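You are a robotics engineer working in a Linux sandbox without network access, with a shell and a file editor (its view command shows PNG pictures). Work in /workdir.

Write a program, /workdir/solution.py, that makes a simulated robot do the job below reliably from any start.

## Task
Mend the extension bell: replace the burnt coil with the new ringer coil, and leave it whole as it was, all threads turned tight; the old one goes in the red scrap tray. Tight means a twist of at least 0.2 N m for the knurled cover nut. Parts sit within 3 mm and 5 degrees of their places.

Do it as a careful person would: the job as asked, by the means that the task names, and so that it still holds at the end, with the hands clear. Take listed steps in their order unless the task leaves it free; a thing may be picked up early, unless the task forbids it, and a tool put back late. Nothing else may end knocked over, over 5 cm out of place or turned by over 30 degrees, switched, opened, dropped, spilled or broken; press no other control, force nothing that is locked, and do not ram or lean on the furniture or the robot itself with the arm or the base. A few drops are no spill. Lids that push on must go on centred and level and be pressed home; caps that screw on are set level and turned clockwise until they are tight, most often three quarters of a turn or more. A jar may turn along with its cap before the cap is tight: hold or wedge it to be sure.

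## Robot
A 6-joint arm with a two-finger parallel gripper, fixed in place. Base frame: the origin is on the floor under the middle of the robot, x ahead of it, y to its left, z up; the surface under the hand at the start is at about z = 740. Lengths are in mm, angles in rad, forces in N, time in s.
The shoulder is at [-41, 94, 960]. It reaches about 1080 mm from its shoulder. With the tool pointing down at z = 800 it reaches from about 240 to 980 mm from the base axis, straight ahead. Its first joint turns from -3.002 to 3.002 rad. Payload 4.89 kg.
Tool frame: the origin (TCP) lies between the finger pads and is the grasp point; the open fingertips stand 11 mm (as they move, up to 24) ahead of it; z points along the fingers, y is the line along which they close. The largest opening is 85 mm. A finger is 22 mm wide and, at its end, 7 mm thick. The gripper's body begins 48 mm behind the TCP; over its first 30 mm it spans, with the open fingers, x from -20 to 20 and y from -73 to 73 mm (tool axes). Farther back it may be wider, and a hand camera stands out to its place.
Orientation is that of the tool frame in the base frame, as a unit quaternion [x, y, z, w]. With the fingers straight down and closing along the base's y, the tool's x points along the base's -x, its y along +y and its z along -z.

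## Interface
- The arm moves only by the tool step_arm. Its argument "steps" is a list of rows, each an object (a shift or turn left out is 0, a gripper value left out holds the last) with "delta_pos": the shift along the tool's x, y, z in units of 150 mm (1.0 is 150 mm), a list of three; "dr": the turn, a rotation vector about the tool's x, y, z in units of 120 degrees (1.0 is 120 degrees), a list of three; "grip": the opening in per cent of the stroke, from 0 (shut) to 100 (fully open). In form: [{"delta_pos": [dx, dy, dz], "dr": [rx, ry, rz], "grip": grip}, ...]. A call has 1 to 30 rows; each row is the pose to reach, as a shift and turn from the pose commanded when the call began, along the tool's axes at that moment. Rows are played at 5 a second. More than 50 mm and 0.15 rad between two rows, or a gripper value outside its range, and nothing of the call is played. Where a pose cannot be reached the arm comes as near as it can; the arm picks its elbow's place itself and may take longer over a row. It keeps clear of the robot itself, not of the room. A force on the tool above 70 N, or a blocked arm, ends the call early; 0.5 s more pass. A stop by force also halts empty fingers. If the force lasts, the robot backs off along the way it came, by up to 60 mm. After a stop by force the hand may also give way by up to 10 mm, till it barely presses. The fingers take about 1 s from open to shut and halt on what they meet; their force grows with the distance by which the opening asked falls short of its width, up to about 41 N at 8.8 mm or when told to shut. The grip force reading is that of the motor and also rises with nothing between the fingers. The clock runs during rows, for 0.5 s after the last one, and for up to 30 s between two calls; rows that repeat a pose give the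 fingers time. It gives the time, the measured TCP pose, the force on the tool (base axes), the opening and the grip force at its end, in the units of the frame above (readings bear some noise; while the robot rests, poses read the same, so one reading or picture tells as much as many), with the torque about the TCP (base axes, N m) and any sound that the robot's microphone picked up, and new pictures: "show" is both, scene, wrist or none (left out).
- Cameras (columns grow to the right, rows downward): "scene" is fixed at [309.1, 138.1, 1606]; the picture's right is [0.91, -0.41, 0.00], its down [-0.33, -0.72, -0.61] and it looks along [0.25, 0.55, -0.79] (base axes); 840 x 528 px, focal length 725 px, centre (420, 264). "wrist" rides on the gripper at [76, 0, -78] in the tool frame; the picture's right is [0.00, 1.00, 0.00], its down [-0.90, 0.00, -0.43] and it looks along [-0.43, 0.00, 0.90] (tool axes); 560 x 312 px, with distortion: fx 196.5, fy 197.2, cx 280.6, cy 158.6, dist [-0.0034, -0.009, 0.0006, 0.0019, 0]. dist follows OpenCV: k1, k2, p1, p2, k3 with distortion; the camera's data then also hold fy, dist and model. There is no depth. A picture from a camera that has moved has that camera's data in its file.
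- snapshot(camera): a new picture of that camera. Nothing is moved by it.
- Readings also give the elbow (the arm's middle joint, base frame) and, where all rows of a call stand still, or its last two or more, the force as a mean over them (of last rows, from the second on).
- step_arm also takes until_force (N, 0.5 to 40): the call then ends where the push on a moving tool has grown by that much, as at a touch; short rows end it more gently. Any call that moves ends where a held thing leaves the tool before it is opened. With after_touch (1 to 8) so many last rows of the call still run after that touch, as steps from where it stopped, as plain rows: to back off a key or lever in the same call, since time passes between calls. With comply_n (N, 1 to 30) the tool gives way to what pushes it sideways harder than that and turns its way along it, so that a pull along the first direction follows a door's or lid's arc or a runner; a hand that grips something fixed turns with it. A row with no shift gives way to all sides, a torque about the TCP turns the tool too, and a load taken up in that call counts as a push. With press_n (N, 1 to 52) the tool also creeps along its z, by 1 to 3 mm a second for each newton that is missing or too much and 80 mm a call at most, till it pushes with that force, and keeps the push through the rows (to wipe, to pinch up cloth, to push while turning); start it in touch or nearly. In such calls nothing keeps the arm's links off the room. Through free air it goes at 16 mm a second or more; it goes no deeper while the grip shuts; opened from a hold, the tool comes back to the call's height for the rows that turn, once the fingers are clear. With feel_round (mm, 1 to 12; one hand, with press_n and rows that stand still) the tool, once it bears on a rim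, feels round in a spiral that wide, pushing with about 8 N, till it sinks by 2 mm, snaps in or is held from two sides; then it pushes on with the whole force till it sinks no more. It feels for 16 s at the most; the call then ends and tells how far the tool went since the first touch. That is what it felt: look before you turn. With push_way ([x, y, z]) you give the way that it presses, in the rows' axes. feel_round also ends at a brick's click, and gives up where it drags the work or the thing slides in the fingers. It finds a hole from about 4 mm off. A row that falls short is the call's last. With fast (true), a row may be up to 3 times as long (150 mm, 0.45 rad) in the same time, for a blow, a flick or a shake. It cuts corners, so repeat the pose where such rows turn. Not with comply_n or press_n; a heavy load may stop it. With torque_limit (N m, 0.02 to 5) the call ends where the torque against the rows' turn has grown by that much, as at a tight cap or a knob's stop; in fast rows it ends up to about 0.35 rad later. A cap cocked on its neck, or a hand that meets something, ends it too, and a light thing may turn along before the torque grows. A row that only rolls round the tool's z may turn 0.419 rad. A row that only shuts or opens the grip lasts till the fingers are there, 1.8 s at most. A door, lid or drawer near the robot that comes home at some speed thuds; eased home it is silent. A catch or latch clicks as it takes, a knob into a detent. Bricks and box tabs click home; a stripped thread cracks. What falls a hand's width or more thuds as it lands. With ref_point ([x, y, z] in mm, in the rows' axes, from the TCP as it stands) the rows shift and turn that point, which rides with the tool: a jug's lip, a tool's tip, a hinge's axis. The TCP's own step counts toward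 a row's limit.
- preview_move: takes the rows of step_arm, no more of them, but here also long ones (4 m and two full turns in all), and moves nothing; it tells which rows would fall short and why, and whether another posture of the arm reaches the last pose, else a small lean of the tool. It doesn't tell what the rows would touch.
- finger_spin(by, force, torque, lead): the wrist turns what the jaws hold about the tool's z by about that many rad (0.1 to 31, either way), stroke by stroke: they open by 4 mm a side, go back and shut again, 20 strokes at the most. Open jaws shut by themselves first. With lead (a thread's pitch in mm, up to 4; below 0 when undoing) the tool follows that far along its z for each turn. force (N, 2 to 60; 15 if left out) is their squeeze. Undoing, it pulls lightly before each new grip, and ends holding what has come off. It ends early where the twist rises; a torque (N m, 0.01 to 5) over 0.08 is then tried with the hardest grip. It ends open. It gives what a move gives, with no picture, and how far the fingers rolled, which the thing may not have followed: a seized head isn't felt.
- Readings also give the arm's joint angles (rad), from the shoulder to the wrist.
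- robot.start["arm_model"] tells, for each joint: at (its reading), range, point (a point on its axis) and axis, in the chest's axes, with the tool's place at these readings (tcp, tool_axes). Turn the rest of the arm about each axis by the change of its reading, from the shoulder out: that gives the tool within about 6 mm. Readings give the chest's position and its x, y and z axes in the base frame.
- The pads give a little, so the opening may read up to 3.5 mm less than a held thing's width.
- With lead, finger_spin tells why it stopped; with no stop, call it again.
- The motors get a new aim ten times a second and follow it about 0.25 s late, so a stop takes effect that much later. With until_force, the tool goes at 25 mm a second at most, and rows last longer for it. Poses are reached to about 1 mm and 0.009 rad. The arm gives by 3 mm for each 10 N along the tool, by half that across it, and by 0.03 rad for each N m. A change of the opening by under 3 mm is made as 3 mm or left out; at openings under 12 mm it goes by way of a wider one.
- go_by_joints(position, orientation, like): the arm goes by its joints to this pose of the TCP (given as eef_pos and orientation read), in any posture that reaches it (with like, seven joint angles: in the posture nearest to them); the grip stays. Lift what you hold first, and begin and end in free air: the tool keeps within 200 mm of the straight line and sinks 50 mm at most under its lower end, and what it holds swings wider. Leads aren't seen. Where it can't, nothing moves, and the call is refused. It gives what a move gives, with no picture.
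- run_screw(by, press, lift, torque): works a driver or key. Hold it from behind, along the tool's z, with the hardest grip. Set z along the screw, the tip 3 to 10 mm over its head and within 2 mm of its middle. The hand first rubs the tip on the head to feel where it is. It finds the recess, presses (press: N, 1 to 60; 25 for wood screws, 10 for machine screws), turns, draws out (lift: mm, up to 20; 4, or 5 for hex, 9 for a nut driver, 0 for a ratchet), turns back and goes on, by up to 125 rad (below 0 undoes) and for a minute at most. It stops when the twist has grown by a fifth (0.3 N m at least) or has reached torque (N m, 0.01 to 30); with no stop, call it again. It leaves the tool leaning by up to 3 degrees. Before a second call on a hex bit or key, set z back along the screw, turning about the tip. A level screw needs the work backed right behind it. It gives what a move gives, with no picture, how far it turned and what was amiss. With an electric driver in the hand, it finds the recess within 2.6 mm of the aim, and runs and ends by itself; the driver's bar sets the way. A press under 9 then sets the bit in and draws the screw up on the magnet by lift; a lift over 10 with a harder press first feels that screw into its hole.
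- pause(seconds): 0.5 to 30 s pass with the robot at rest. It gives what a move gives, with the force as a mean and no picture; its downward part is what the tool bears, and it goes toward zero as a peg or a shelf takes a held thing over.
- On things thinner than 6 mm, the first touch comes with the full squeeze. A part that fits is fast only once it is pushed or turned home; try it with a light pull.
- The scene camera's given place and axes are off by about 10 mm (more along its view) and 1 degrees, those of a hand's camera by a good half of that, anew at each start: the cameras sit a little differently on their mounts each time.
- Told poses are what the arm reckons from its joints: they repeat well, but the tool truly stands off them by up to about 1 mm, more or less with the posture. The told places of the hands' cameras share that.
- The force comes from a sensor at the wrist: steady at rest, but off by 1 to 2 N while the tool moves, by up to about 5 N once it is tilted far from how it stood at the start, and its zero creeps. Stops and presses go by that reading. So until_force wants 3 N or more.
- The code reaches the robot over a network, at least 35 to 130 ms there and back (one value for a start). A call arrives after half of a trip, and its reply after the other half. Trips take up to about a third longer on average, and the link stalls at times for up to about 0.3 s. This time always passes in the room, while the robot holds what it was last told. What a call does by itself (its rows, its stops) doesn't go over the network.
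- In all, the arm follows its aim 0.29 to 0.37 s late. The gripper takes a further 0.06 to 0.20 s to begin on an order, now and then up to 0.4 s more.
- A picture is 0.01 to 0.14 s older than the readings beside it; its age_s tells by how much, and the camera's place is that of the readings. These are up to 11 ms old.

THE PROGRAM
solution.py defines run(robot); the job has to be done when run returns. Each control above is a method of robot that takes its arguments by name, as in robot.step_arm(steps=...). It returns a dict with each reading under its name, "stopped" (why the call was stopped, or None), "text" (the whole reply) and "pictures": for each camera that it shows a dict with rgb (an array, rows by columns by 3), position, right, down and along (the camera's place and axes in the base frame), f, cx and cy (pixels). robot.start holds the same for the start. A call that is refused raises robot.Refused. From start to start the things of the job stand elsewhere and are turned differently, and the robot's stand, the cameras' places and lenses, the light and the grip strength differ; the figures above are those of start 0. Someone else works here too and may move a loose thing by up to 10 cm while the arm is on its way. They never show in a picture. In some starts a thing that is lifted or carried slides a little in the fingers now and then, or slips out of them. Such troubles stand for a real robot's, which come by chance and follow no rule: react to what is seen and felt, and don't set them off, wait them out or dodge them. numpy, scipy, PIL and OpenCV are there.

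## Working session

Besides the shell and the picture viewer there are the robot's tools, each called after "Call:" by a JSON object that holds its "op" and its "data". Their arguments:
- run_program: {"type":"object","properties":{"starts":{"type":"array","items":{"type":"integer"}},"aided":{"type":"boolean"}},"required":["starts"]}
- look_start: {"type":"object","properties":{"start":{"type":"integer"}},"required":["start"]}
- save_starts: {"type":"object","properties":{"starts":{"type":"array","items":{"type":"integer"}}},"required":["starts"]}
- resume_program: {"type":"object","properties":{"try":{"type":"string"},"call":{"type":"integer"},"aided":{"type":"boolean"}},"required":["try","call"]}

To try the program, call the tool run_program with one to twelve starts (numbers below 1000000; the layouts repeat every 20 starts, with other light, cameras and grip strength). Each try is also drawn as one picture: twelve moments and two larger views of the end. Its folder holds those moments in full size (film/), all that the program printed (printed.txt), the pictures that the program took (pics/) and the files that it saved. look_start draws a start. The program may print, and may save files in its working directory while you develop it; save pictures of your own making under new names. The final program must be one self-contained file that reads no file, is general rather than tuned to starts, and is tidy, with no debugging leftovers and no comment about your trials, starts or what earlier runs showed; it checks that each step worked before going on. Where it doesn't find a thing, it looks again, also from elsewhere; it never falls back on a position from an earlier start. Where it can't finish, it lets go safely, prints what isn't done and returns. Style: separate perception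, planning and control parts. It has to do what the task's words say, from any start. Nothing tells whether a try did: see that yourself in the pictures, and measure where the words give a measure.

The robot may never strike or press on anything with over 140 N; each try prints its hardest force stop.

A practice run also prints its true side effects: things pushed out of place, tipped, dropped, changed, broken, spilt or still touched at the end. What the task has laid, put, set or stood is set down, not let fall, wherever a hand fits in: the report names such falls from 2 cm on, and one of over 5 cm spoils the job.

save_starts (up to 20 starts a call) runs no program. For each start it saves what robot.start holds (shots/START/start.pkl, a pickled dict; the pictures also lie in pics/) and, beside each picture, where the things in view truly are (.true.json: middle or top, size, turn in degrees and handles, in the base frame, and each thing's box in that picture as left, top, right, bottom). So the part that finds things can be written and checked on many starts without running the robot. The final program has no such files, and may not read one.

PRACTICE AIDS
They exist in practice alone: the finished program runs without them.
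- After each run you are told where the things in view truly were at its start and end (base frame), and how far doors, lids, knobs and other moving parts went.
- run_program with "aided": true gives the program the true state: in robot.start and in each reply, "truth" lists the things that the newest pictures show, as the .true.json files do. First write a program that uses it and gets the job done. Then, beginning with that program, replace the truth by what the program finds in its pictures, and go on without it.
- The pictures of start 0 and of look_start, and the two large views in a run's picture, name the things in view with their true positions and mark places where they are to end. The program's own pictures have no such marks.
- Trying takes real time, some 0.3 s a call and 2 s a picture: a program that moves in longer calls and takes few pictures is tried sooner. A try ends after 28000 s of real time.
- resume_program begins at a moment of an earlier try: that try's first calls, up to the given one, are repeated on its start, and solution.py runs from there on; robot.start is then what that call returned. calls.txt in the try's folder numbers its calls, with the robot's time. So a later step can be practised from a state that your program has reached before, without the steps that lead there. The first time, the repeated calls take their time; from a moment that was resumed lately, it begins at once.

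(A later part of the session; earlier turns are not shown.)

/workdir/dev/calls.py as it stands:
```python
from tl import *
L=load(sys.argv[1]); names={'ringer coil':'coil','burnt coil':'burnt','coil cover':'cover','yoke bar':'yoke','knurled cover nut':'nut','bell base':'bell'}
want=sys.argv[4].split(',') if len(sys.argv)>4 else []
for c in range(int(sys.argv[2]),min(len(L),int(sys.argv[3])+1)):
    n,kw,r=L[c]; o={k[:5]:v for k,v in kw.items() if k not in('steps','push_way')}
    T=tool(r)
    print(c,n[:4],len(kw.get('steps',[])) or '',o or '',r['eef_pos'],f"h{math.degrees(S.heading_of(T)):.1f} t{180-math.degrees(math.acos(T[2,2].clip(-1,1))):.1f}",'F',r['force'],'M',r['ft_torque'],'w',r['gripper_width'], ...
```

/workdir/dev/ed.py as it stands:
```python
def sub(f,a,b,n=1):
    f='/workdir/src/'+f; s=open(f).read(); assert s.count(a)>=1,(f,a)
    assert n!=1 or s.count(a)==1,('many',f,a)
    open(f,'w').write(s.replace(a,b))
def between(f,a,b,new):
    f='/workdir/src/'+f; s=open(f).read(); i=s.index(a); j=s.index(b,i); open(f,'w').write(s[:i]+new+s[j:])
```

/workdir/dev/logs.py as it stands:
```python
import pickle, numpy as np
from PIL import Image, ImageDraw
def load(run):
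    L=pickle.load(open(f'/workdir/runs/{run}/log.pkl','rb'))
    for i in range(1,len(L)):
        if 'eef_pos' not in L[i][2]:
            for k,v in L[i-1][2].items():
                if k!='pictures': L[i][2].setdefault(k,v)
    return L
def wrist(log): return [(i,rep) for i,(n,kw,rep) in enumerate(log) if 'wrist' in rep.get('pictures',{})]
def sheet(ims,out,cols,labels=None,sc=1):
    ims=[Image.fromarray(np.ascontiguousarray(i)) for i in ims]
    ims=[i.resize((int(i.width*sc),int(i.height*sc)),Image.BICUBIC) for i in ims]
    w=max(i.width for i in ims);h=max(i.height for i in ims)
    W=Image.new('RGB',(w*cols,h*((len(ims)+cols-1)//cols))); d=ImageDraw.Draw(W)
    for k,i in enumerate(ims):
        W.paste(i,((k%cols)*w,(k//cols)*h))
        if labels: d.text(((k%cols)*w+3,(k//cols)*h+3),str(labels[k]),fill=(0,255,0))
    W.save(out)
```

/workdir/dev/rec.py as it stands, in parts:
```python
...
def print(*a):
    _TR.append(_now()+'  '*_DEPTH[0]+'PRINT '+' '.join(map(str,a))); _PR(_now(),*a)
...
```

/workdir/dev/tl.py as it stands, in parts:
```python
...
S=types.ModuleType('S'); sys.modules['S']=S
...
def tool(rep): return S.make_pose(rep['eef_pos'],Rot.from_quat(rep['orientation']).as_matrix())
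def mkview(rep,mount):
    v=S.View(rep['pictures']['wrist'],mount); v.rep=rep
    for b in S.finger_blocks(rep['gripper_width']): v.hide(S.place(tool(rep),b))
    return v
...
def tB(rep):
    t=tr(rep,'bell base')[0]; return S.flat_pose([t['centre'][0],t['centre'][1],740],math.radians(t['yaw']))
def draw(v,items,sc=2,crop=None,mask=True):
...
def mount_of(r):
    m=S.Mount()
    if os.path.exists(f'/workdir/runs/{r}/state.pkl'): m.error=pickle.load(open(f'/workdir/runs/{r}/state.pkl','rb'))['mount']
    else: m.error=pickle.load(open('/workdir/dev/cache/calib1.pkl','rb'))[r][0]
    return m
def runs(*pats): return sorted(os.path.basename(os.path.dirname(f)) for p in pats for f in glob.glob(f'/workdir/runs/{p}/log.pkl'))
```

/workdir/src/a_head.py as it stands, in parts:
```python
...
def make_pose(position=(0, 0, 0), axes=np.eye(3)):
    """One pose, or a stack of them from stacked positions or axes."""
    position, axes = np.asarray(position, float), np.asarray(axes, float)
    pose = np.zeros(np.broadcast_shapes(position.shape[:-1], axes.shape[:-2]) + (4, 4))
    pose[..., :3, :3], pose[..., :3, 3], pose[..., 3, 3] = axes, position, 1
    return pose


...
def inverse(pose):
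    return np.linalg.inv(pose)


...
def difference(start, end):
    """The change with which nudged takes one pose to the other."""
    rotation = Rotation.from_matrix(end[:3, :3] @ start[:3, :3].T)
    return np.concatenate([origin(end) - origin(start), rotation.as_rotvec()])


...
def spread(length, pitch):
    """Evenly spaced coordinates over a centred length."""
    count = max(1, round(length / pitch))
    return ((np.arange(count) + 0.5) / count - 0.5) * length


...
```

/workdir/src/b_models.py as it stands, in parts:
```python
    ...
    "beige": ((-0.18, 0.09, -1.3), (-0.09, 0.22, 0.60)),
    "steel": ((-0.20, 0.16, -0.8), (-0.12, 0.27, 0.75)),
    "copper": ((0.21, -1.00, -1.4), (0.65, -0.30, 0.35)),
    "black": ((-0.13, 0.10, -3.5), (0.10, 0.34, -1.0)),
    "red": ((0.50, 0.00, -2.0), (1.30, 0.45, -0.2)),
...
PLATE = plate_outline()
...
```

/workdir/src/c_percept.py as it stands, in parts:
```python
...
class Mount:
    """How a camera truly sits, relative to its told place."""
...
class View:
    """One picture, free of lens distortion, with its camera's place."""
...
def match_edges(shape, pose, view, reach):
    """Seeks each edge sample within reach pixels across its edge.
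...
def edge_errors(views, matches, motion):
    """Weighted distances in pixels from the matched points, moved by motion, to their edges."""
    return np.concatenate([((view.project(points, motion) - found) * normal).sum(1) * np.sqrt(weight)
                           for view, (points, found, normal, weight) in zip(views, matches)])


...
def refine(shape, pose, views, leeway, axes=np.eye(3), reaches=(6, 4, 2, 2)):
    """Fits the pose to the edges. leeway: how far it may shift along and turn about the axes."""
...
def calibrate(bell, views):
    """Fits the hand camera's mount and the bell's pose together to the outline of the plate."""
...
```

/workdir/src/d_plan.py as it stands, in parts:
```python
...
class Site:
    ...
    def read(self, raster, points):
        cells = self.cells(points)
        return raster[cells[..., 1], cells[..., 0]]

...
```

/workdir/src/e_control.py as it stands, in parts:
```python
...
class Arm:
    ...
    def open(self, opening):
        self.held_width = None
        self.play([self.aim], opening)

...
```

View /workdir/pics/v.png

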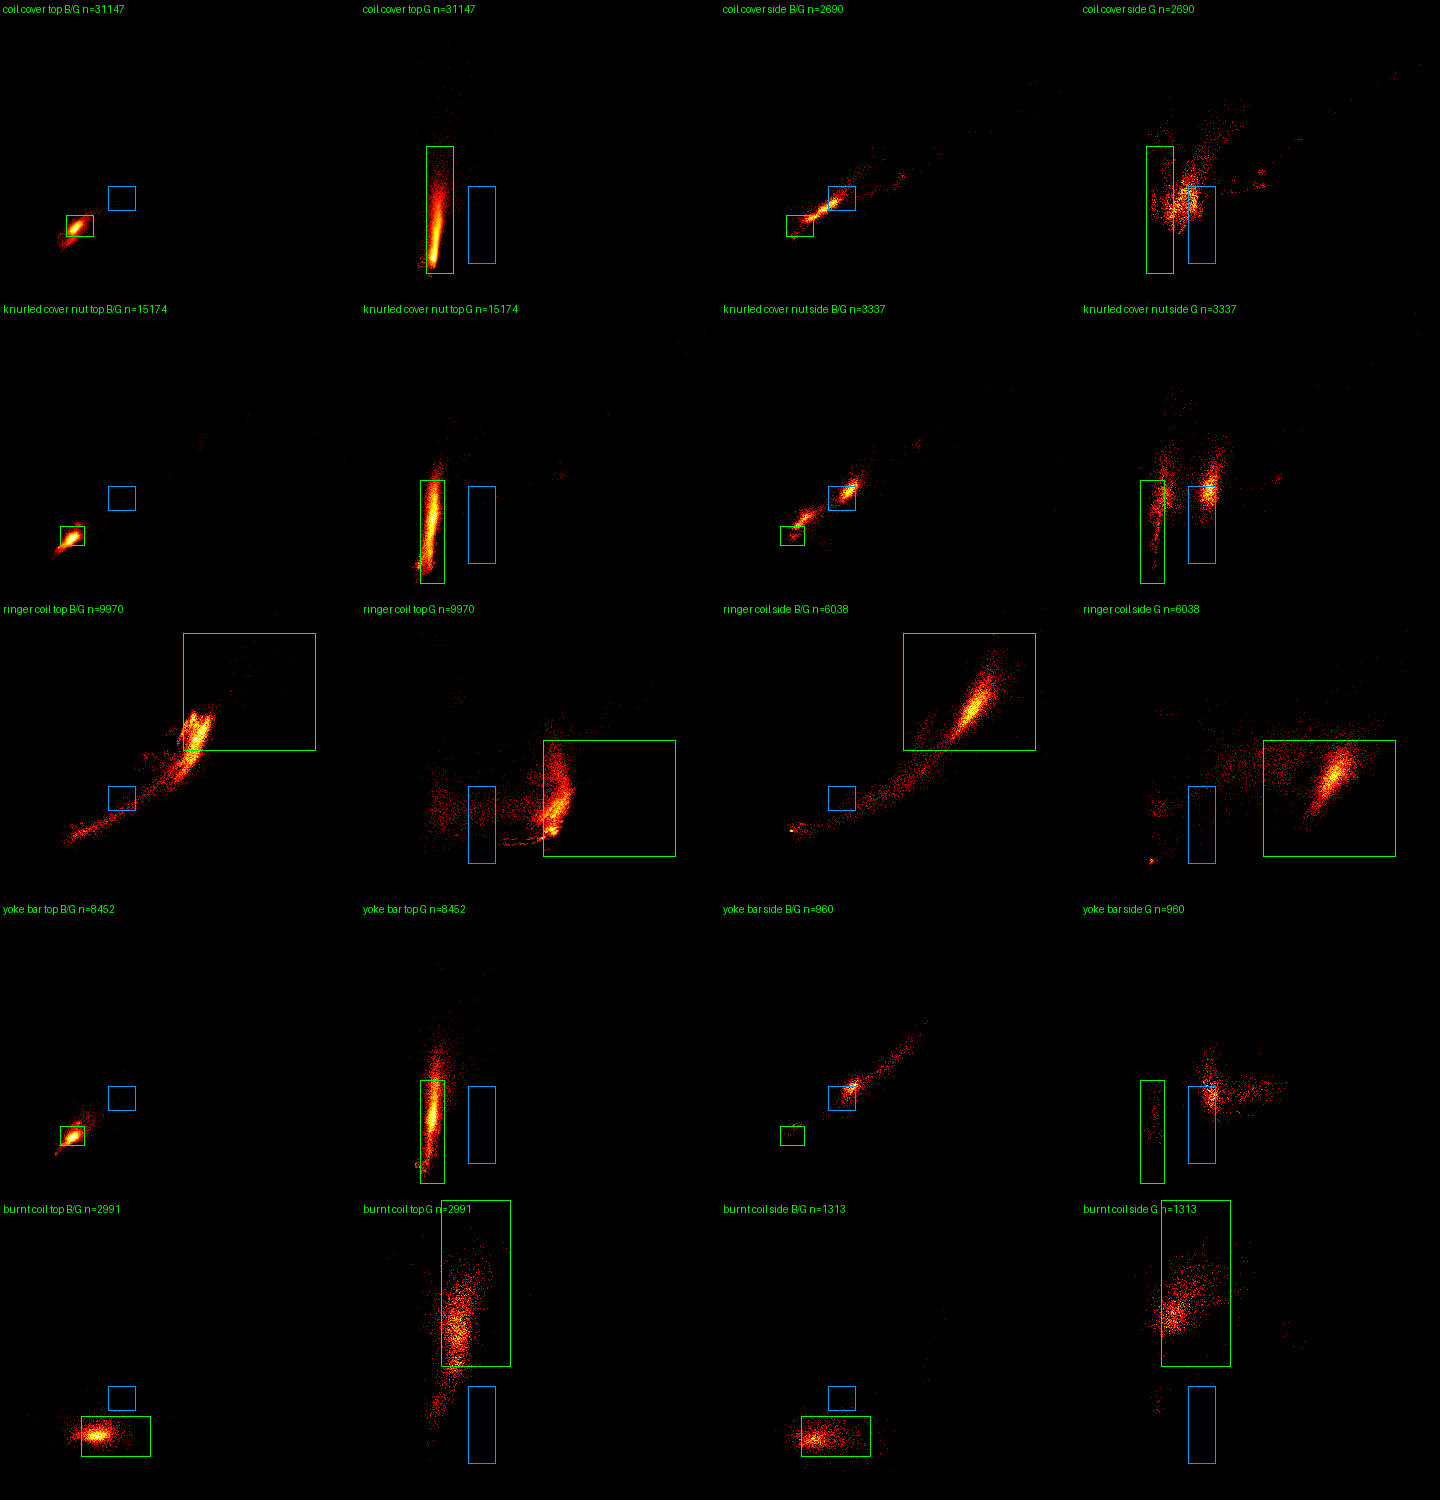

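```bash
cd /workdir/dev; python3 - <<'E'
from ed import *
sub('b_models.py','"copper": ((0.21, -1.00, -1.4), (0.65, -0.30, 0.35))','"copper": ((0.17, -1.00, -1.5), (0.65, -0.11, 0.35))')
sub('b_models.py','"steel": ((-0.20, 0.16, -0.8), (-0.12, 0.27, 0.75))','"steel": ((-0.20, 0.16, -1.1), (-0.12, 0.28, 0.75))')
sub('b_models.py','"black": ((-0.13, 0.10, -3.5), (0.10, 0.34, -1.0))','"black": ((-0.14, 0.10, -3.5), (0.10, 0.34, -0.9))')
E
cat > t10.py <<'E'
from tl import *
rows=[]
for r in runs('009*','01*'):
    L=load(r); m=mount_of(r); W=wrist(L); vs=[mkview(rep,m) for i,rep in W[2:11]]
    T={t['name']:t for i,rep in W[:11] for t in rep['truth']}
    B=S.refine(S.PLATE,tB(W[3][1]),vs,np.array([2,2,1e-3,1e-5,1e-5,.015])); out=[]
    for sh,P in((S.COVER,B@S.make_pose(S.STUD+37.5*S.Z)),(S.NUT,B@S.make_pose(S.STUD+70*S.Z)),(S.COIL,S.make_pose(T['ringer coil']['centre']))):
        p=S.refine(sh,P,vs,np.array([3,3,3,.001,.001,.02]),reaches=(4,3,2,2)); out+=list((S.inverse(P)@p)[:3,3])
    print(r,np.array(out),S.difference(tB(W[3][1]),B)[[0,1,5]]*[1,1,57.3]); rows.append(out)
print(np.mean(rows,0),np.std(rows,0))
E
python3 t10.py; python3 - <<'E'
from tl import *
r='010_start0'; L=load(r); m=mount_of(r); W=wrist(L); ims=[]
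for k in (4,7):
    v=mkview(W[k][1],m); B=S.refine(S.PLATE,tB(W[3][1]),[v],np.array([2,2,1e-3,1e-5,1e-5,.015]))
    ims.append(draw(v,[(S.PLATE,B,(0,255,0))],4,900))
sheet(ims,'/workdir/pics/v.png',2)
E
```

```text
009_start2 [ 0.    0.34  0.92 -0.18  0.33  1.57  0.11 -0.83  1.75] [ 0.38 -0.14 -0.1 ]
010_start0 [0.24 0.46 1.85 0.29 0.37 3.36 1.44 0.07 2.06] [0.48 0.97 0.36]
010_start11 [ 0.13  0.24  0.79  0.5   0.39  1.62 -0.21  0.68  1.69] [-1.1   1.09  0.35]
010_start15 [-0.1   0.26  0.75 -0.26  0.59  2.07 -0.43  0.87  1.28] [-0.42  0.23 -0.44]
010_start3 [-0.12  0.37  1.01 -0.21  0.44  1.63  0.81 -0.23  1.4 ] [ 0.34 -0.04  0.28]
010_start4 [-0.09  0.3   0.91 -0.32  0.52  1.23 -0.47 -1.26  1.74] [-0.28 -0.88  0.2 ]
010_start8 [-0.02  0.33  1.14 -0.05  0.71  1.81  2.11  1.    1.75] [ 1.44  0.91 -0.39]
[ 0.01  0.33  1.05 -0.03  0.48  1.9   0.48  0.04  1.67] [0.12 0.07 0.35 0.29 0.12 0.64 0.93 0.8  0.24]
```

View /workdir/pics/v.png

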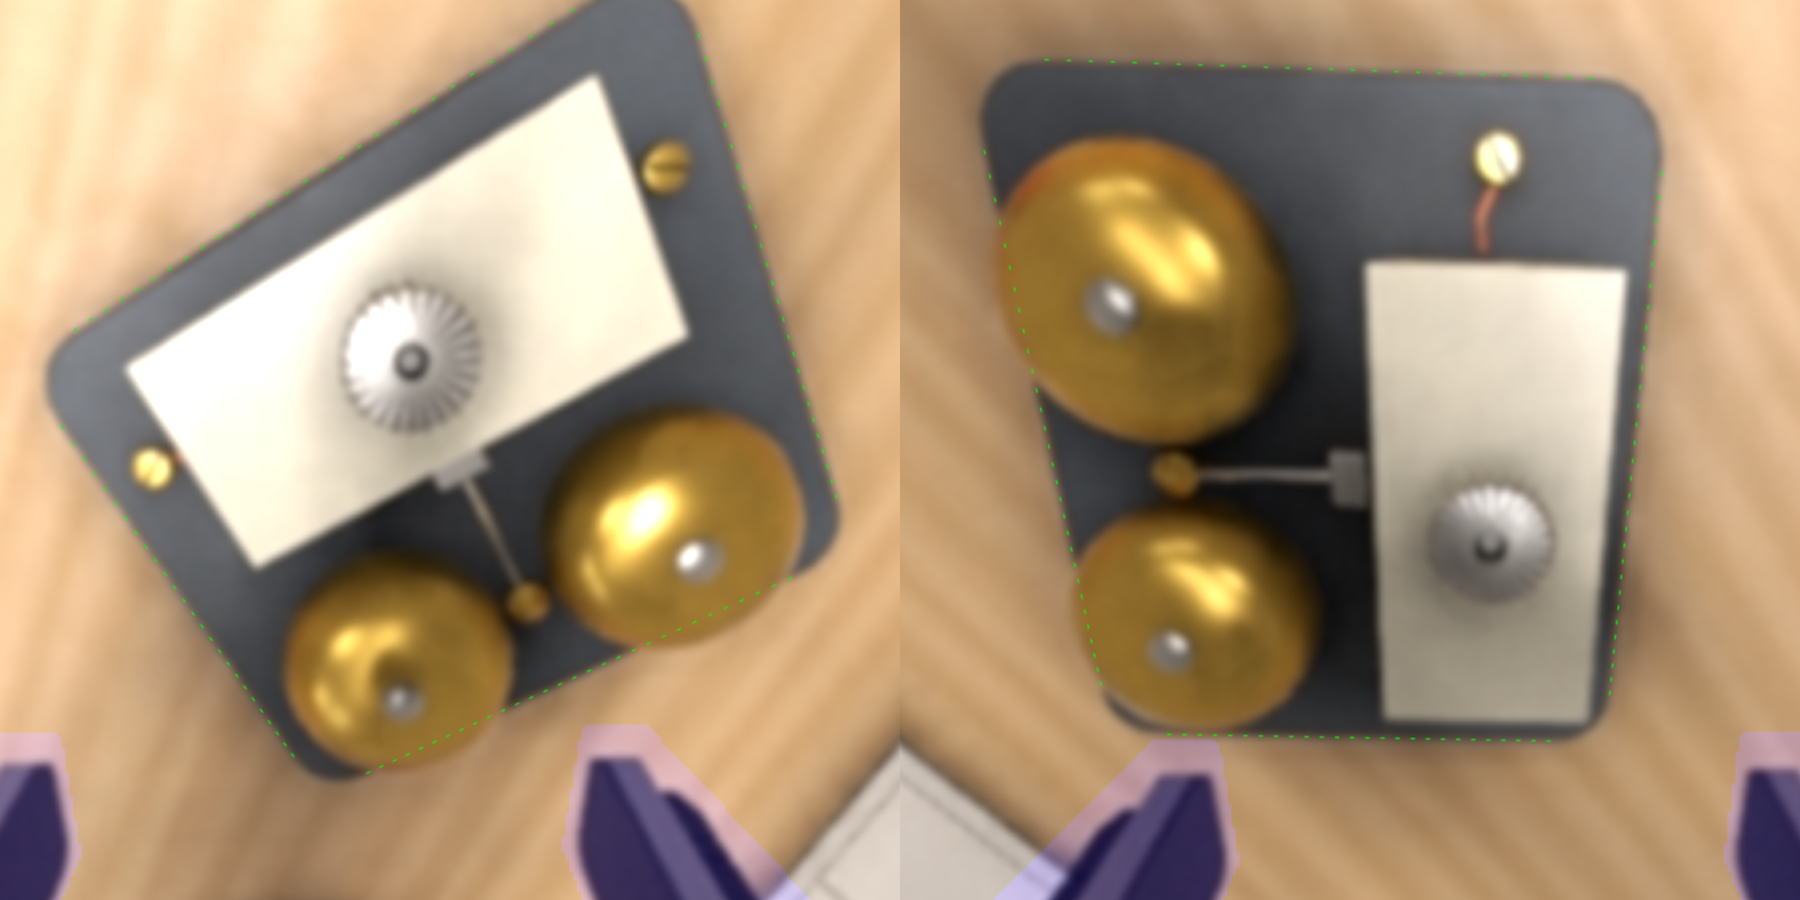

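```bash
cd /workdir/dev; cat > t11.py <<'E'
from tl import *
data={}
for r in runs('009*','01*'):
    L=load(r); data[r]=wrist(L)[:11]
def plate(grow,top):
    edges=[]
    for out,reach,length in((S.X,90,128),(-S.X,90,128),(S.Y,80,148),(-S.Y,80,148)):
        along=np.cross(S.Z,out); edges+=[((reach+grow)*out+u*along+top*S.Z,along,S.Z,-out,out) for u in S.spread(length,5)]
    S.PLATE.edges=np.array(edges)
def trial(gamma,grow,top):
    plate(grow,top); rows=[];res=[]
    for r,W in data.items():
        m=S.Mount(); vs=[mkview(rep,m) for i,rep in W[2:11]]
        if gamma!=1:
            for v in vs:
                pic=dict(v.rep['pictures']['wrist']); pic['rgb']=255*(pic['rgb']/255.)**gamma*1.3; v.rgb=S.View(pic,m).rgb
        T={t['name']:t for i,rep in W for t in rep['truth']}
        B=S.calibrate(tB(W[3][1]),vs); out=[]
        e=S.edge_errors(vs,[S.match_edges(S.PLATE,B,v,2) for v in vs],np.eye(4)); res.append(np.abs(e).mean())
        for sh,P in((S.COVER,B@S.make_pose(S.STUD+37.5*S.Z)),(S.NUT,B@S.make_pose(S.STUD+70*S.Z)),(S.COIL,S.make_pose(T['ringer coil']['centre']))):
            p=S.refine(sh,P,vs,np.array([3,3,3,.001,.001,.02]),reaches=(4,3,2,2)); out+=list((S.inverse(P)@p)[:3,3])
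        rows.append(out)
    print(gamma,grow,top,'res %.3f'%np.mean(res),np.mean(rows,0),np.std(rows,0))
for a in eval(sys.argv[1]): trial(*a)
E
python3 t11.py "[(1,0,13),(1.5,0,13),(2.2,0,13),(1,-.3,13),(1,-.6,13),(1,-.9,13),(1,.3,13)]"
```

```text
1 0 13 res 0.143 [ 0.01  0.33  1.05 -0.02  0.5   1.86  0.63  0.05  1.49] [0.13 0.07 0.34 0.29 0.14 0.63 0.89 0.83 0.49]
1.5 0 13 res 0.146 [ 0.01  0.29  0.82 -0.05  0.5   1.79  0.68 -0.04  1.46] [0.14 0.05 0.29 0.26 0.1  0.42 0.95 0.86 0.52]
2.2 0 13 res 0.154 [-0.01  0.25  0.45 -0.08  0.51  1.6   0.7  -0.19  1.37] [0.14 0.04 0.2  0.27 0.08 0.28 1.02 0.85 0.56]
1 -0.3 13 res 0.171 [-0.01  0.44  0.57 -0.02  0.58  1.48  0.58 -0.09  1.12] [0.13 0.05 0.35 0.28 0.1  0.7  1.07 0.86 0.39]
1 -0.6 13 res 0.220 [-0.05  0.56  0.09 -0.03  0.73  1.05  0.53 -0.28  0.77] [0.13 0.05 0.37 0.29 0.14 0.68 1.36 0.91 0.37]
1 -0.9 13 res 0.283 [-0.13  0.7  -0.43 -0.03  0.87  0.63  0.43 -0.45  0.31] [0.15 0.09 0.4  0.29 0.17 0.7  1.68 0.98 0.39]
1 0.3 13 res 0.144 [ 0.02  0.23  1.51 -0.05  0.39  2.35  0.58  0.2   1.89] [0.11 0.07 0.29 0.3  0.16 0.51 0.83 0.78 0.48]
```

```bash
cd /workdir/dev; python3 calls.py 009_start2 146 146 burnt | cut -c100-; cat > t12.py <<'E'
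from tl import *
import re
data={}
for r in runs('009*','01*'):
    L=load(r); T=open(f'/workdir/runs/{r}/trace.txt').read()
    picks={}
    for name,c in re.findall(r'confirm  (cover nut|coil cover|yoke bar|burnt coil|new coil) (?:0.35 )?-> <[^\n]*\nc *(\d+)',T): picks.setdefault(name,[]).append(int(c))
    data[r]=(wrist(L)[:11],{n:[L[c][2] for c in cs[:2]] for n,cs in picks.items()})
def plate(top): S.PLATE.edges[:,0,2]=top
def lin(v,gamma):
    if gamma!=1:
        pic=dict(v.rep['pictures']['wrist']); pic['rgb']=255*(pic['rgb']/255.)**gamma*1.3; v.rgb=S.View(pic,v.mount).rgb
    return v
def trial(gamma,top):
    plate(top); rows={}
    for r,(W,picks) in data.items():
        m=S.Mount(); vs=[lin(mkview(rep,m),gamma) for i,rep in W[2:11]]
        T={t['name']:t for i,rep in W for t in rep['truth']}
        B=S.calibrate(tB(W[3][1]),vs); st=np.array([0,-41,0])
        fix=np.array([3,3,1e-3,1e-5,1e-5,.02])
        for n,sh,P in(('coil cover',S.COVER,st+37.5*S.Z),('cover nut',S.NUT,st+70*S.Z),('yoke bar',S.YOKE,st+52.5*S.Z),('burnt coil',S.BURNT_COIL,st+[27,0,32]),('new coil',S.COIL,None)):
            for k,rep in enumerate(picks.get(n,[])):
                v=lin(mkview(rep,m),gamma)
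                if P is None: ref=S.refine(sh,S.make_pose(T['ringer coil']['centre']),vs,np.array([3,3,3,1e-5,1e-5,.02]),reaches=(4,3,2,2)); ref[2,3]=756
                else:
                    b=S.refine(S.PLATE,B,[lin(mkview(picks[n][0],m),gamma)],np.array([2,2,1e-3,1e-5,1e-5,.015]),reaches=(7,4,2,2)); ref=b@S.make_pose(P)
                p=S.refine(sh,ref,[v],fix,reaches=(4,3,2,2)); d=(p[:3,3]-ref[:3,3])@tool(rep)[:3,:3]
                rows.setdefault((n,k),[]).append(d[:2])
    print(gamma,top)
    for k,v in rows.items(): print('   ',k,np.median(v,0),np.array(v)[:,0])
for a in eval(sys.argv[1]): trial(*a)
E
python3 t12.py "[(1,13),(1,12),(2.2,12.5)]"
```

```text
.01] w 44.3   [('burnt', [474.0, 426.0, 769.0], -2.0, 0)]
1 13
    ('coil cover', 0) [-0.2  -0.09] [-0.2  -0.1  -0.2  -0.12 -0.29  0.03 -0.22]
    ('coil cover', 1) [-0.32  0.09] [-0.32 -0.48 -0.34 -0.19 -0.35 -0.14  0.06]
    ('cover nut', 0) [-0.82 -0.13] [-0.94 -1.43 -1.12 -0.71 -0.82  0.04 -0.46]
    ('cover nut', 1) [-1.1  -0.16] [-1.1  -1.52 -1.8  -0.57 -1.29 -0.22 -0.98]
    ('yoke bar', 0) [-0.83 -0.23] [-1.1  -1.39  0.13 -0.51 -0.83 -1.06 -0.45]
    ('yoke bar', 1) [-0.67 -0.18] [-1.13 -0.88 -0.5  -0.67 -0.71 -0.48 -0.59]
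    ('burnt coil', 0) [-0.15  0.27] [-0.15  0.04 -0.38  0.   -0.32 -0.26 -0.13]
    ('burnt coil', 1) [-0.29 -0.15] [-0.37  0.1  -0.29  0.07 -0.75 -0.24 -0.75]
    ('new coil', 0) [-0.72  0.06] [-0.96 -0.5   0.92 -0.55 -1.91 -0.81 -0.72]
    ('new coil', 1) [-1.02  0.22] [-1.28 -0.79  0.73 -0.87 -1.63 -1.34 -1.02]
1 12
    ('coil cover', 0) [-0.01 -0.11] [-0.05 -0.01  0.04  0.06 -0.08  0.07 -0.04]
    ('coil cover', 1) [-0.05  0.03] [-0.22 -0.28 -0.05 -0.01 -0.17 -0.05  0.13]
    ('cover nut', 0) [-0.14 -0.14] [-0.38 -0.81 -0.43  0.06 -0.14  0.57  0.1 ]
    ('cover nut', 1) [-0.27 -0.12] [-0.27 -0.71 -0.63  0.39 -0.34  0.54 -0.2 ]
    ('yoke bar', 0) [-0.26 -0.2 ] [-0.75 -0.84  0.62  0.07 -0.26 -0.63 -0.02]
    ('yoke bar', 1) [-0.03 -0.19] [-0.52 -0.3   0.28  0.09 -0.09  0.14 -0.03]
    ('burnt coil', 0) [0.2  0.06] [0.36 0.54 0.19 0.45 0.11 0.14 0.2 ]
    ('burnt coil', 1) [ 0.35 -0.09] [ 0.29  0.62  0.5   0.69 -0.06  0.35 -0.18]
    ('new coil', 0) [-0.22  0.05] [-0.49 -0.    1.52  0.01 -0.93 -0.31 -0.22]
    ('new coil', 1) [-0.37  0.21] [-0.58 -0.03  1.54 -0.25 -1.01 -0.53 -0.37]
2.2 12.5
    ('coil cover', 0) [-0.2  -0.14] [-0.2  -0.28 -0.17 -0.2  -0.18 -0.08 -0.39]
    ('coil cover', 1) [-0.25  0.06] [-0.44 -0.47 -0.25 -0.19 -0.28 -0.2  -0.14]
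    ('cover nut', 0) [-0.49 -0.21] [-0.5  -0.85 -0.99 -0.4  -0.49  0.47 -0.06]
    ('cover nut', 1) [-0.56 -0.1 ] [-0.56 -0.7  -1.13 -0.43 -0.76  0.49 -0.51]
    ('yoke bar', 0) [-0.25 -0.27] [-0.94 -0.66  0.86 -0.25 -0.25 -0.84  0.49]
    ('yoke bar', 1) [-0.16 -0.17] [-0.64 -0.33  0.13 -0.16 -0.07  0.05 -0.3 ]
    ('burnt coil', 0) [0.23 0.1 ] [ 0.32  0.49 -0.09  0.36 -0.17  0.17  0.23]
    ('burnt coil', 1) [ 0.17 -0.01] [ 0.17  0.58 -0.03  0.6  -0.3   0.26 -0.19]
    ('new coil', 0) [-0.38  0.33] [-0.66  0.2   1.36 -0.38 -1.12 -0.47 -0.3 ]
    ('new coil', 1) [-0.55  0.51] [-0.6   0.33  1.58 -0.55 -1.   -0.66 -0.27]
```

```bash
cd /workdir && wc -l src/* && cat src/a_head.py src/b_models.py
```

```text
  124 src/a_head.py
  164 src/b_models.py
  407 src/c_percept.py
  398 src/d_plan.py
  619 src/e_control.py
 1712 total
"""Mends the extension bell: swaps the burnt coil for the new one and screws the bell together again.

Lengths are in mm, angles in rad, forces in N. A pose is a 4 x 4 matrix in the robot's base frame.
"""
import itertools
import math
from dataclasses import dataclass

import cv2
import numpy as np
from scipy import ndimage
from scipy.optimize import least_squares
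from scipy.spatial.transform import Rotation

TABLE = 740.0
X, Y, Z = np.eye(3)


class Trouble(Exception):
    """A step did not work, but may when it is tried again."""


class GiveUp(Exception):
    """The job cannot be finished."""


# ----------------------------------------------------------------------------------------------
# Geometry
# ----------------------------------------------------------------------------------------------

def make_pose(position=(0, 0, 0), axes=np.eye(3)):
    """One pose, or a stack of them from stacked positions or axes."""
    position, axes = np.asarray(position, float), np.asarray(axes, float)
    pose = np.zeros(np.broadcast_shapes(position.shape[:-1], axes.shape[:-2]) + (4, 4))
    pose[..., :3, :3], pose[..., :3, 3], pose[..., 3, 3] = axes, position, 1
    return pose


def turn(rotation_vector):
    vectors = np.asarray(rotation_vector, float)
    return Rotation.from_rotvec(vectors.reshape(-1, 3)).as_matrix().reshape(vectors.shape + (3,))


def swing(start, end):
    """The least turn that takes one unit vector to another."""
    axis = np.cross(start, end)
    return turn(unit(axis) * math.atan2(np.linalg.norm(axis), start @ end))


def wrapped(angle):
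    return (angle + math.pi) % (2 * math.pi) - math.pi


def pointing_down(heading):
    """Axes of the tool with its fingers down and its x axis along the heading."""
    return turn(heading * Z) @ np.diag([1.0, -1.0, -1.0])


def flat_pose(position, heading=0.0):
    return make_pose(position, turn(np.multiply.outer(heading, Z)))


def nudged(pose, change):
    """The pose shifted by change[:3] and turned about its own origin by change[3:], in base axes."""
    change = np.asarray(change, float)
    return make_pose(pose[..., :3, 3] + change[..., :3], turn(change[..., 3:]) @ pose[..., :3, :3])


def shifted(pose, shift):
    return make_pose(pose[..., :3, 3] + shift, pose[..., :3, :3])


def inverse(pose):
    return np.linalg.inv(pose)


def place(pose, points):
    """The points, given in the frame of the pose (or of each pose), in the outer frame."""
    return np.asarray(points, float) @ np.swapaxes(pose[..., :3, :3], -1, -2) + pose[..., None, :3, 3]


def origin(pose):
    return pose[..., :3, 3]


def heading_of(pose):
    return math.atan2(pose[1, 0], pose[0, 0])


def difference(start, end):
    """The change with which nudged takes one pose to the other."""
    rotation = Rotation.from_matrix(end[:3, :3] @ start[:3, :3].T)
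    return np.concatenate([origin(end) - origin(start), rotation.as_rotvec()])


def distance(a, b):
    return float(np.linalg.norm(origin(a) - origin(b)))


def unit(vectors):
    return vectors / (np.linalg.norm(vectors, axis=-1, keepdims=True) + 1e-9)


def grid(*ranges):
    return np.stack(np.meshgrid(*ranges, indexing="ij"), -1).reshape(-1, len(ranges)).astype(float)


def circle(radius, count, centre=(0, 0, 0)):
    angles = (np.arange(count) + 0.5) * 2 * math.pi / count
    return np.column_stack([np.cos(angles), np.sin(angles), 0 * angles]) * radius + centre


def spread(length, pitch):
    """Evenly spaced coordinates over a centred length."""
    count = max(1, round(length / pitch))
    return ((np.arange(count) + 0.5) / count - 0.5) * length


def rectangle(half_x, half_y, height, pitch):
    """Points along the sides of a level, centred rectangle."""
    return np.vstack([grid((-half_x, half_x), spread(2 * half_y, pitch), (height,)),
                      grid(spread(2 * half_x, pitch), (-half_y, half_y), (height,))])


# ----------------------------------------------------------------------------------------------
# What the things look like
# ----------------------------------------------------------------------------------------------

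# Lowest and highest log(R/G), log(B/G) and log(G) of each material, relative to the table's colour.
MATERIALS = {
    "wood": ((-0.04, -0.08, -0.7), (0.05, 0.06, 0.45)),
    "plate": ((-0.32, 0.29, -1.6), (-0.20, 0.45, -0.35)),
    "brass": ((-0.08, -0.90, -1.0), (0.12, -0.35, 0.55)),
    "beige": ((-0.18, 0.09, -1.3), (-0.09, 0.22, 0.60)),
    "steel": ((-0.20, 0.16, -1.1), (-0.12, 0.28, 0.75)),
    "copper": ((0.17, -1.00, -1.5), (0.65, -0.11, 0.35)),
    "black": ((-0.14, 0.10, -3.5), (0.10, 0.34, -0.9)),
    "red": ((0.50, 0.00, -2.0), (1.30, 0.45, -0.2)),
}
COLOUR_BLUR = np.array([0.025, 0.035, 0.15], np.float32)


class Shape:
    """A convex thing as samples of its faces and of its edges, about its own middle.

    A row of skin holds a point and its normal. A row of edges holds a point on the border of a face,
    the border's tangent, the face's normal, the way onto the face and the next face's normal.
    """

    def __init__(self, material, size, skin, edges, is_round=False):
        self.material, self.size, self.is_round = material, np.array(size, float), is_round
        self.skin, self.edges = np.array(skin, float), np.array(edges, float)
        self.corners = grid(*[(-s / 2, s / 2) for s in size])
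        if is_round:
            self.corners = np.vstack([circle(size[0] / 2, 12, s * size[2] / 2 * Z) for s in (-1, 1)])

    def with_hole(self, centre, radius, count=8):
        normal = np.sign(centre[2]) * Z
        rim = [(centre + radius * out, np.cross(Z, out), normal, out, normal) for out in circle(1, count)]
        self.edges = np.concatenate([self.edges, rim])
        off_hole = np.linalg.norm(self.skin[:, 0] - centre, axis=1) > radius + 1
        self.skin = self.skin[off_hole]
        return self


def box(material, size, pitch):
    half, axes = np.array(size) / 2, np.eye(3)
    skin, edges = [], []
    for a in range(3):
        b, c = (a + 1) % 3, (a + 2) % 3
        for side, u, v in grid((-1, 1), spread(size[b], pitch), spread(size[c], pitch)):
            skin.append((side * half[a] * axes[a] + u * axes[b] + v * axes[c], side * axes[a]))
        for u, side_b, side_c in grid(spread(size[a], pitch), (-1, 1), (-1, 1)):
            one, other = side_b * axes[b], side_c * axes[c]
            point = u * axes[a] + half[b] * one + half[c] * other
            edges += [(point, axes[a], one, -other, other), (point, axes[a], other, -one, one)]
    return Shape(material, size, skin, edges)


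def cylinder(material, size, side_radius, chamfer=0.0):
    """An upright cylinder, sampled as it is seen from its +x side."""
    skin, edges, end_radius = [], [], size[0] / 2
    for end, out in itertools.product((-Z, Z), circle(1, 14)):
        skin.append((0.62 * end_radius * out + size[2] / 2 * end, end))
        point, tangent = end_radius * out + (size[2] / 2 - chamfer) * end, np.cross(Z, out)
        edges.append((point, tangent, end, -out, out))
        if out[0] > 0:
            edges.append((point, tangent, out, -end, end))
    for height in spread(size[2], 7):
        skin += [(side_radius * out + height * Z, out) for out in circle(1, 12) if out[0] > 0]
        edges += [(side_radius * (0.09 * X + side) + height * Z, Z, X, -side, -X) for side in (-Y, Y)]
    return Shape(material, size, skin, edges, is_round=True)


def drilled(shape, radius, places=(0,)):
    for x, side in itertools.product(places, (-1, 1)):
        shape.with_hole(x * X + side * shape.size[2] / 2 * Z, radius)
    return shape


def plate_outline():
    """The straight stretches of the base plate's upper edge, in the bell's frame."""
    edges = []
    for out, reach, length in ((X, 90, 128), (-X, 90, 128), (Y, 80, 148), (-Y, 80, 148)):
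        along = np.cross(Z, out)
        edges += [(reach * out + u * along + PLATE_TOP * Z, along, Z, -out, out) for u in spread(length, 5)]
    return Shape("plate", (180, 160, 2 * PLATE_TOP), np.zeros((0, 2, 3)), edges)


# The bell's frame lies on the table under the middle of its plate, with +y toward the gongs.
PLATE_TOP = 13.0
STUD = np.array([0, -41.2, 0])
STUD_TOP = 74.0
CORE_SPACING = 27.0
CORE_TOP = 57.0
GONGS = np.array([[-41.5, 40, 0], [41.5, 40, 0]])

# The tray's frame lies on the table under its middle.
TRAY_FLOOR = 4.0
TRAY_RIM = grid((-60, 60), (-50, 50), (25,))

PLATE = plate_outline()
COVER = box("beige", (102, 50, 49), 12).with_hole(24.5 * Z, 3.5)
YOKE = drilled(box("steel", (80, 18, 9), 8), 4.1, (-CORE_SPACING, 0, CORE_SPACING))
NUT = drilled(cylinder("steel", (25.8, 25.8, 16), 13, chamfer=1.5), 3.2)
COIL = drilled(cylinder("copper", (28.4, 28.4, 32), 13), 4.2)
BURNT_COIL = drilled(cylinder("black", (28.4, 28.4, 32), 13), 4.2)

# Points that show a material from nearly anywhere above.
TRAY_PATTERN = {
    "red": np.vstack([rectangle(57, 47, 25, 12), rectangle(50, 38, TRAY_FLOOR, 25)]),
    "wood": np.vstack([rectangle(72, 62, 12, 20), rectangle(84, 74, 12, 30)]),
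}
BELL_PATTERN = {
    "plate": np.vstack([grid((-83, 83), spread(70, 12) - 25, (PLATE_TOP,)),
                        grid(spread(150, 15), (-74,), (PLATE_TOP,)),
                        grid((-68, -55, 55, 68), (-5,), (PLATE_TOP,))]),
    "brass": np.vstack([circle(20, 10, gong + 38 * Z) for gong in GONGS]),
    "wood": np.vstack([grid((-112, 112), spread(150, 25), (0,)), grid(spread(170, 25), (-104, 108), (0,))]),
}

# The fixed parts of the bell as points whose hull is filled up to their height.
BELL_BLOCKS = [
    grid((-90, 90), (-80, 80), (PLATE_TOP,)),
    grid((-80, 80), (-63, -20), (16,)),
    grid((-7, 7), (-7, 45), (36,)),
    circle(3.5, 8, STUD + STUD_TOP * Z),
    *[circle(3.5, 8, STUD + side * CORE_SPACING * X + CORE_TOP * Z) for side in (-1, 1)],
    *[circle(radius, 16, gong + top * Z) for gong in GONGS for radius, top in ((33, 32), (27, 41), (17, 49))],
]


def upward(shape, pose):
    """The direction, in base axes, of the face or flank of the thing that looks highest."""
    axes = pose[:3, :3].T
    if shape.is_round:
        axes = np.array([axes[2], unit(Z - axes[2] * axes[2, 2])])
    axis = axes[np.argmax(np.abs(axes[:, 2]))]
    return axis * np.sign(axis[2])


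def levelled(shape, pose):
    return make_pose(origin(pose), swing(upward(shape, pose), Z) @ pose[:3, :3])


def extent(shape, pose, direction):
    """How far the thing reaches from its middle in a direction given in base axes."""
    own = np.abs(direction @ pose[:3, :3])
    if shape.is_round:
        return (math.hypot(*own[:2]) * shape.size[0] + own[2] * shape.size[2]) / 2
    return own @ shape.size / 2


def lowest(shape, pose):
    return pose[2, 3] - extent(shape, pose, Z)


@dataclass(eq=False)
class Part:
    """A loose part of the bell, and what is known of its whereabouts."""
    name: str
    shape: Shape
    seat: np.ndarray         # its middle when fitted, in the bell's frame
    bite: float              # how far below its top the fingertips reach
    pose: np.ndarray = None  # None while it is fitted
    lost: bool = False       # it has to be searched for, near its last pose
```

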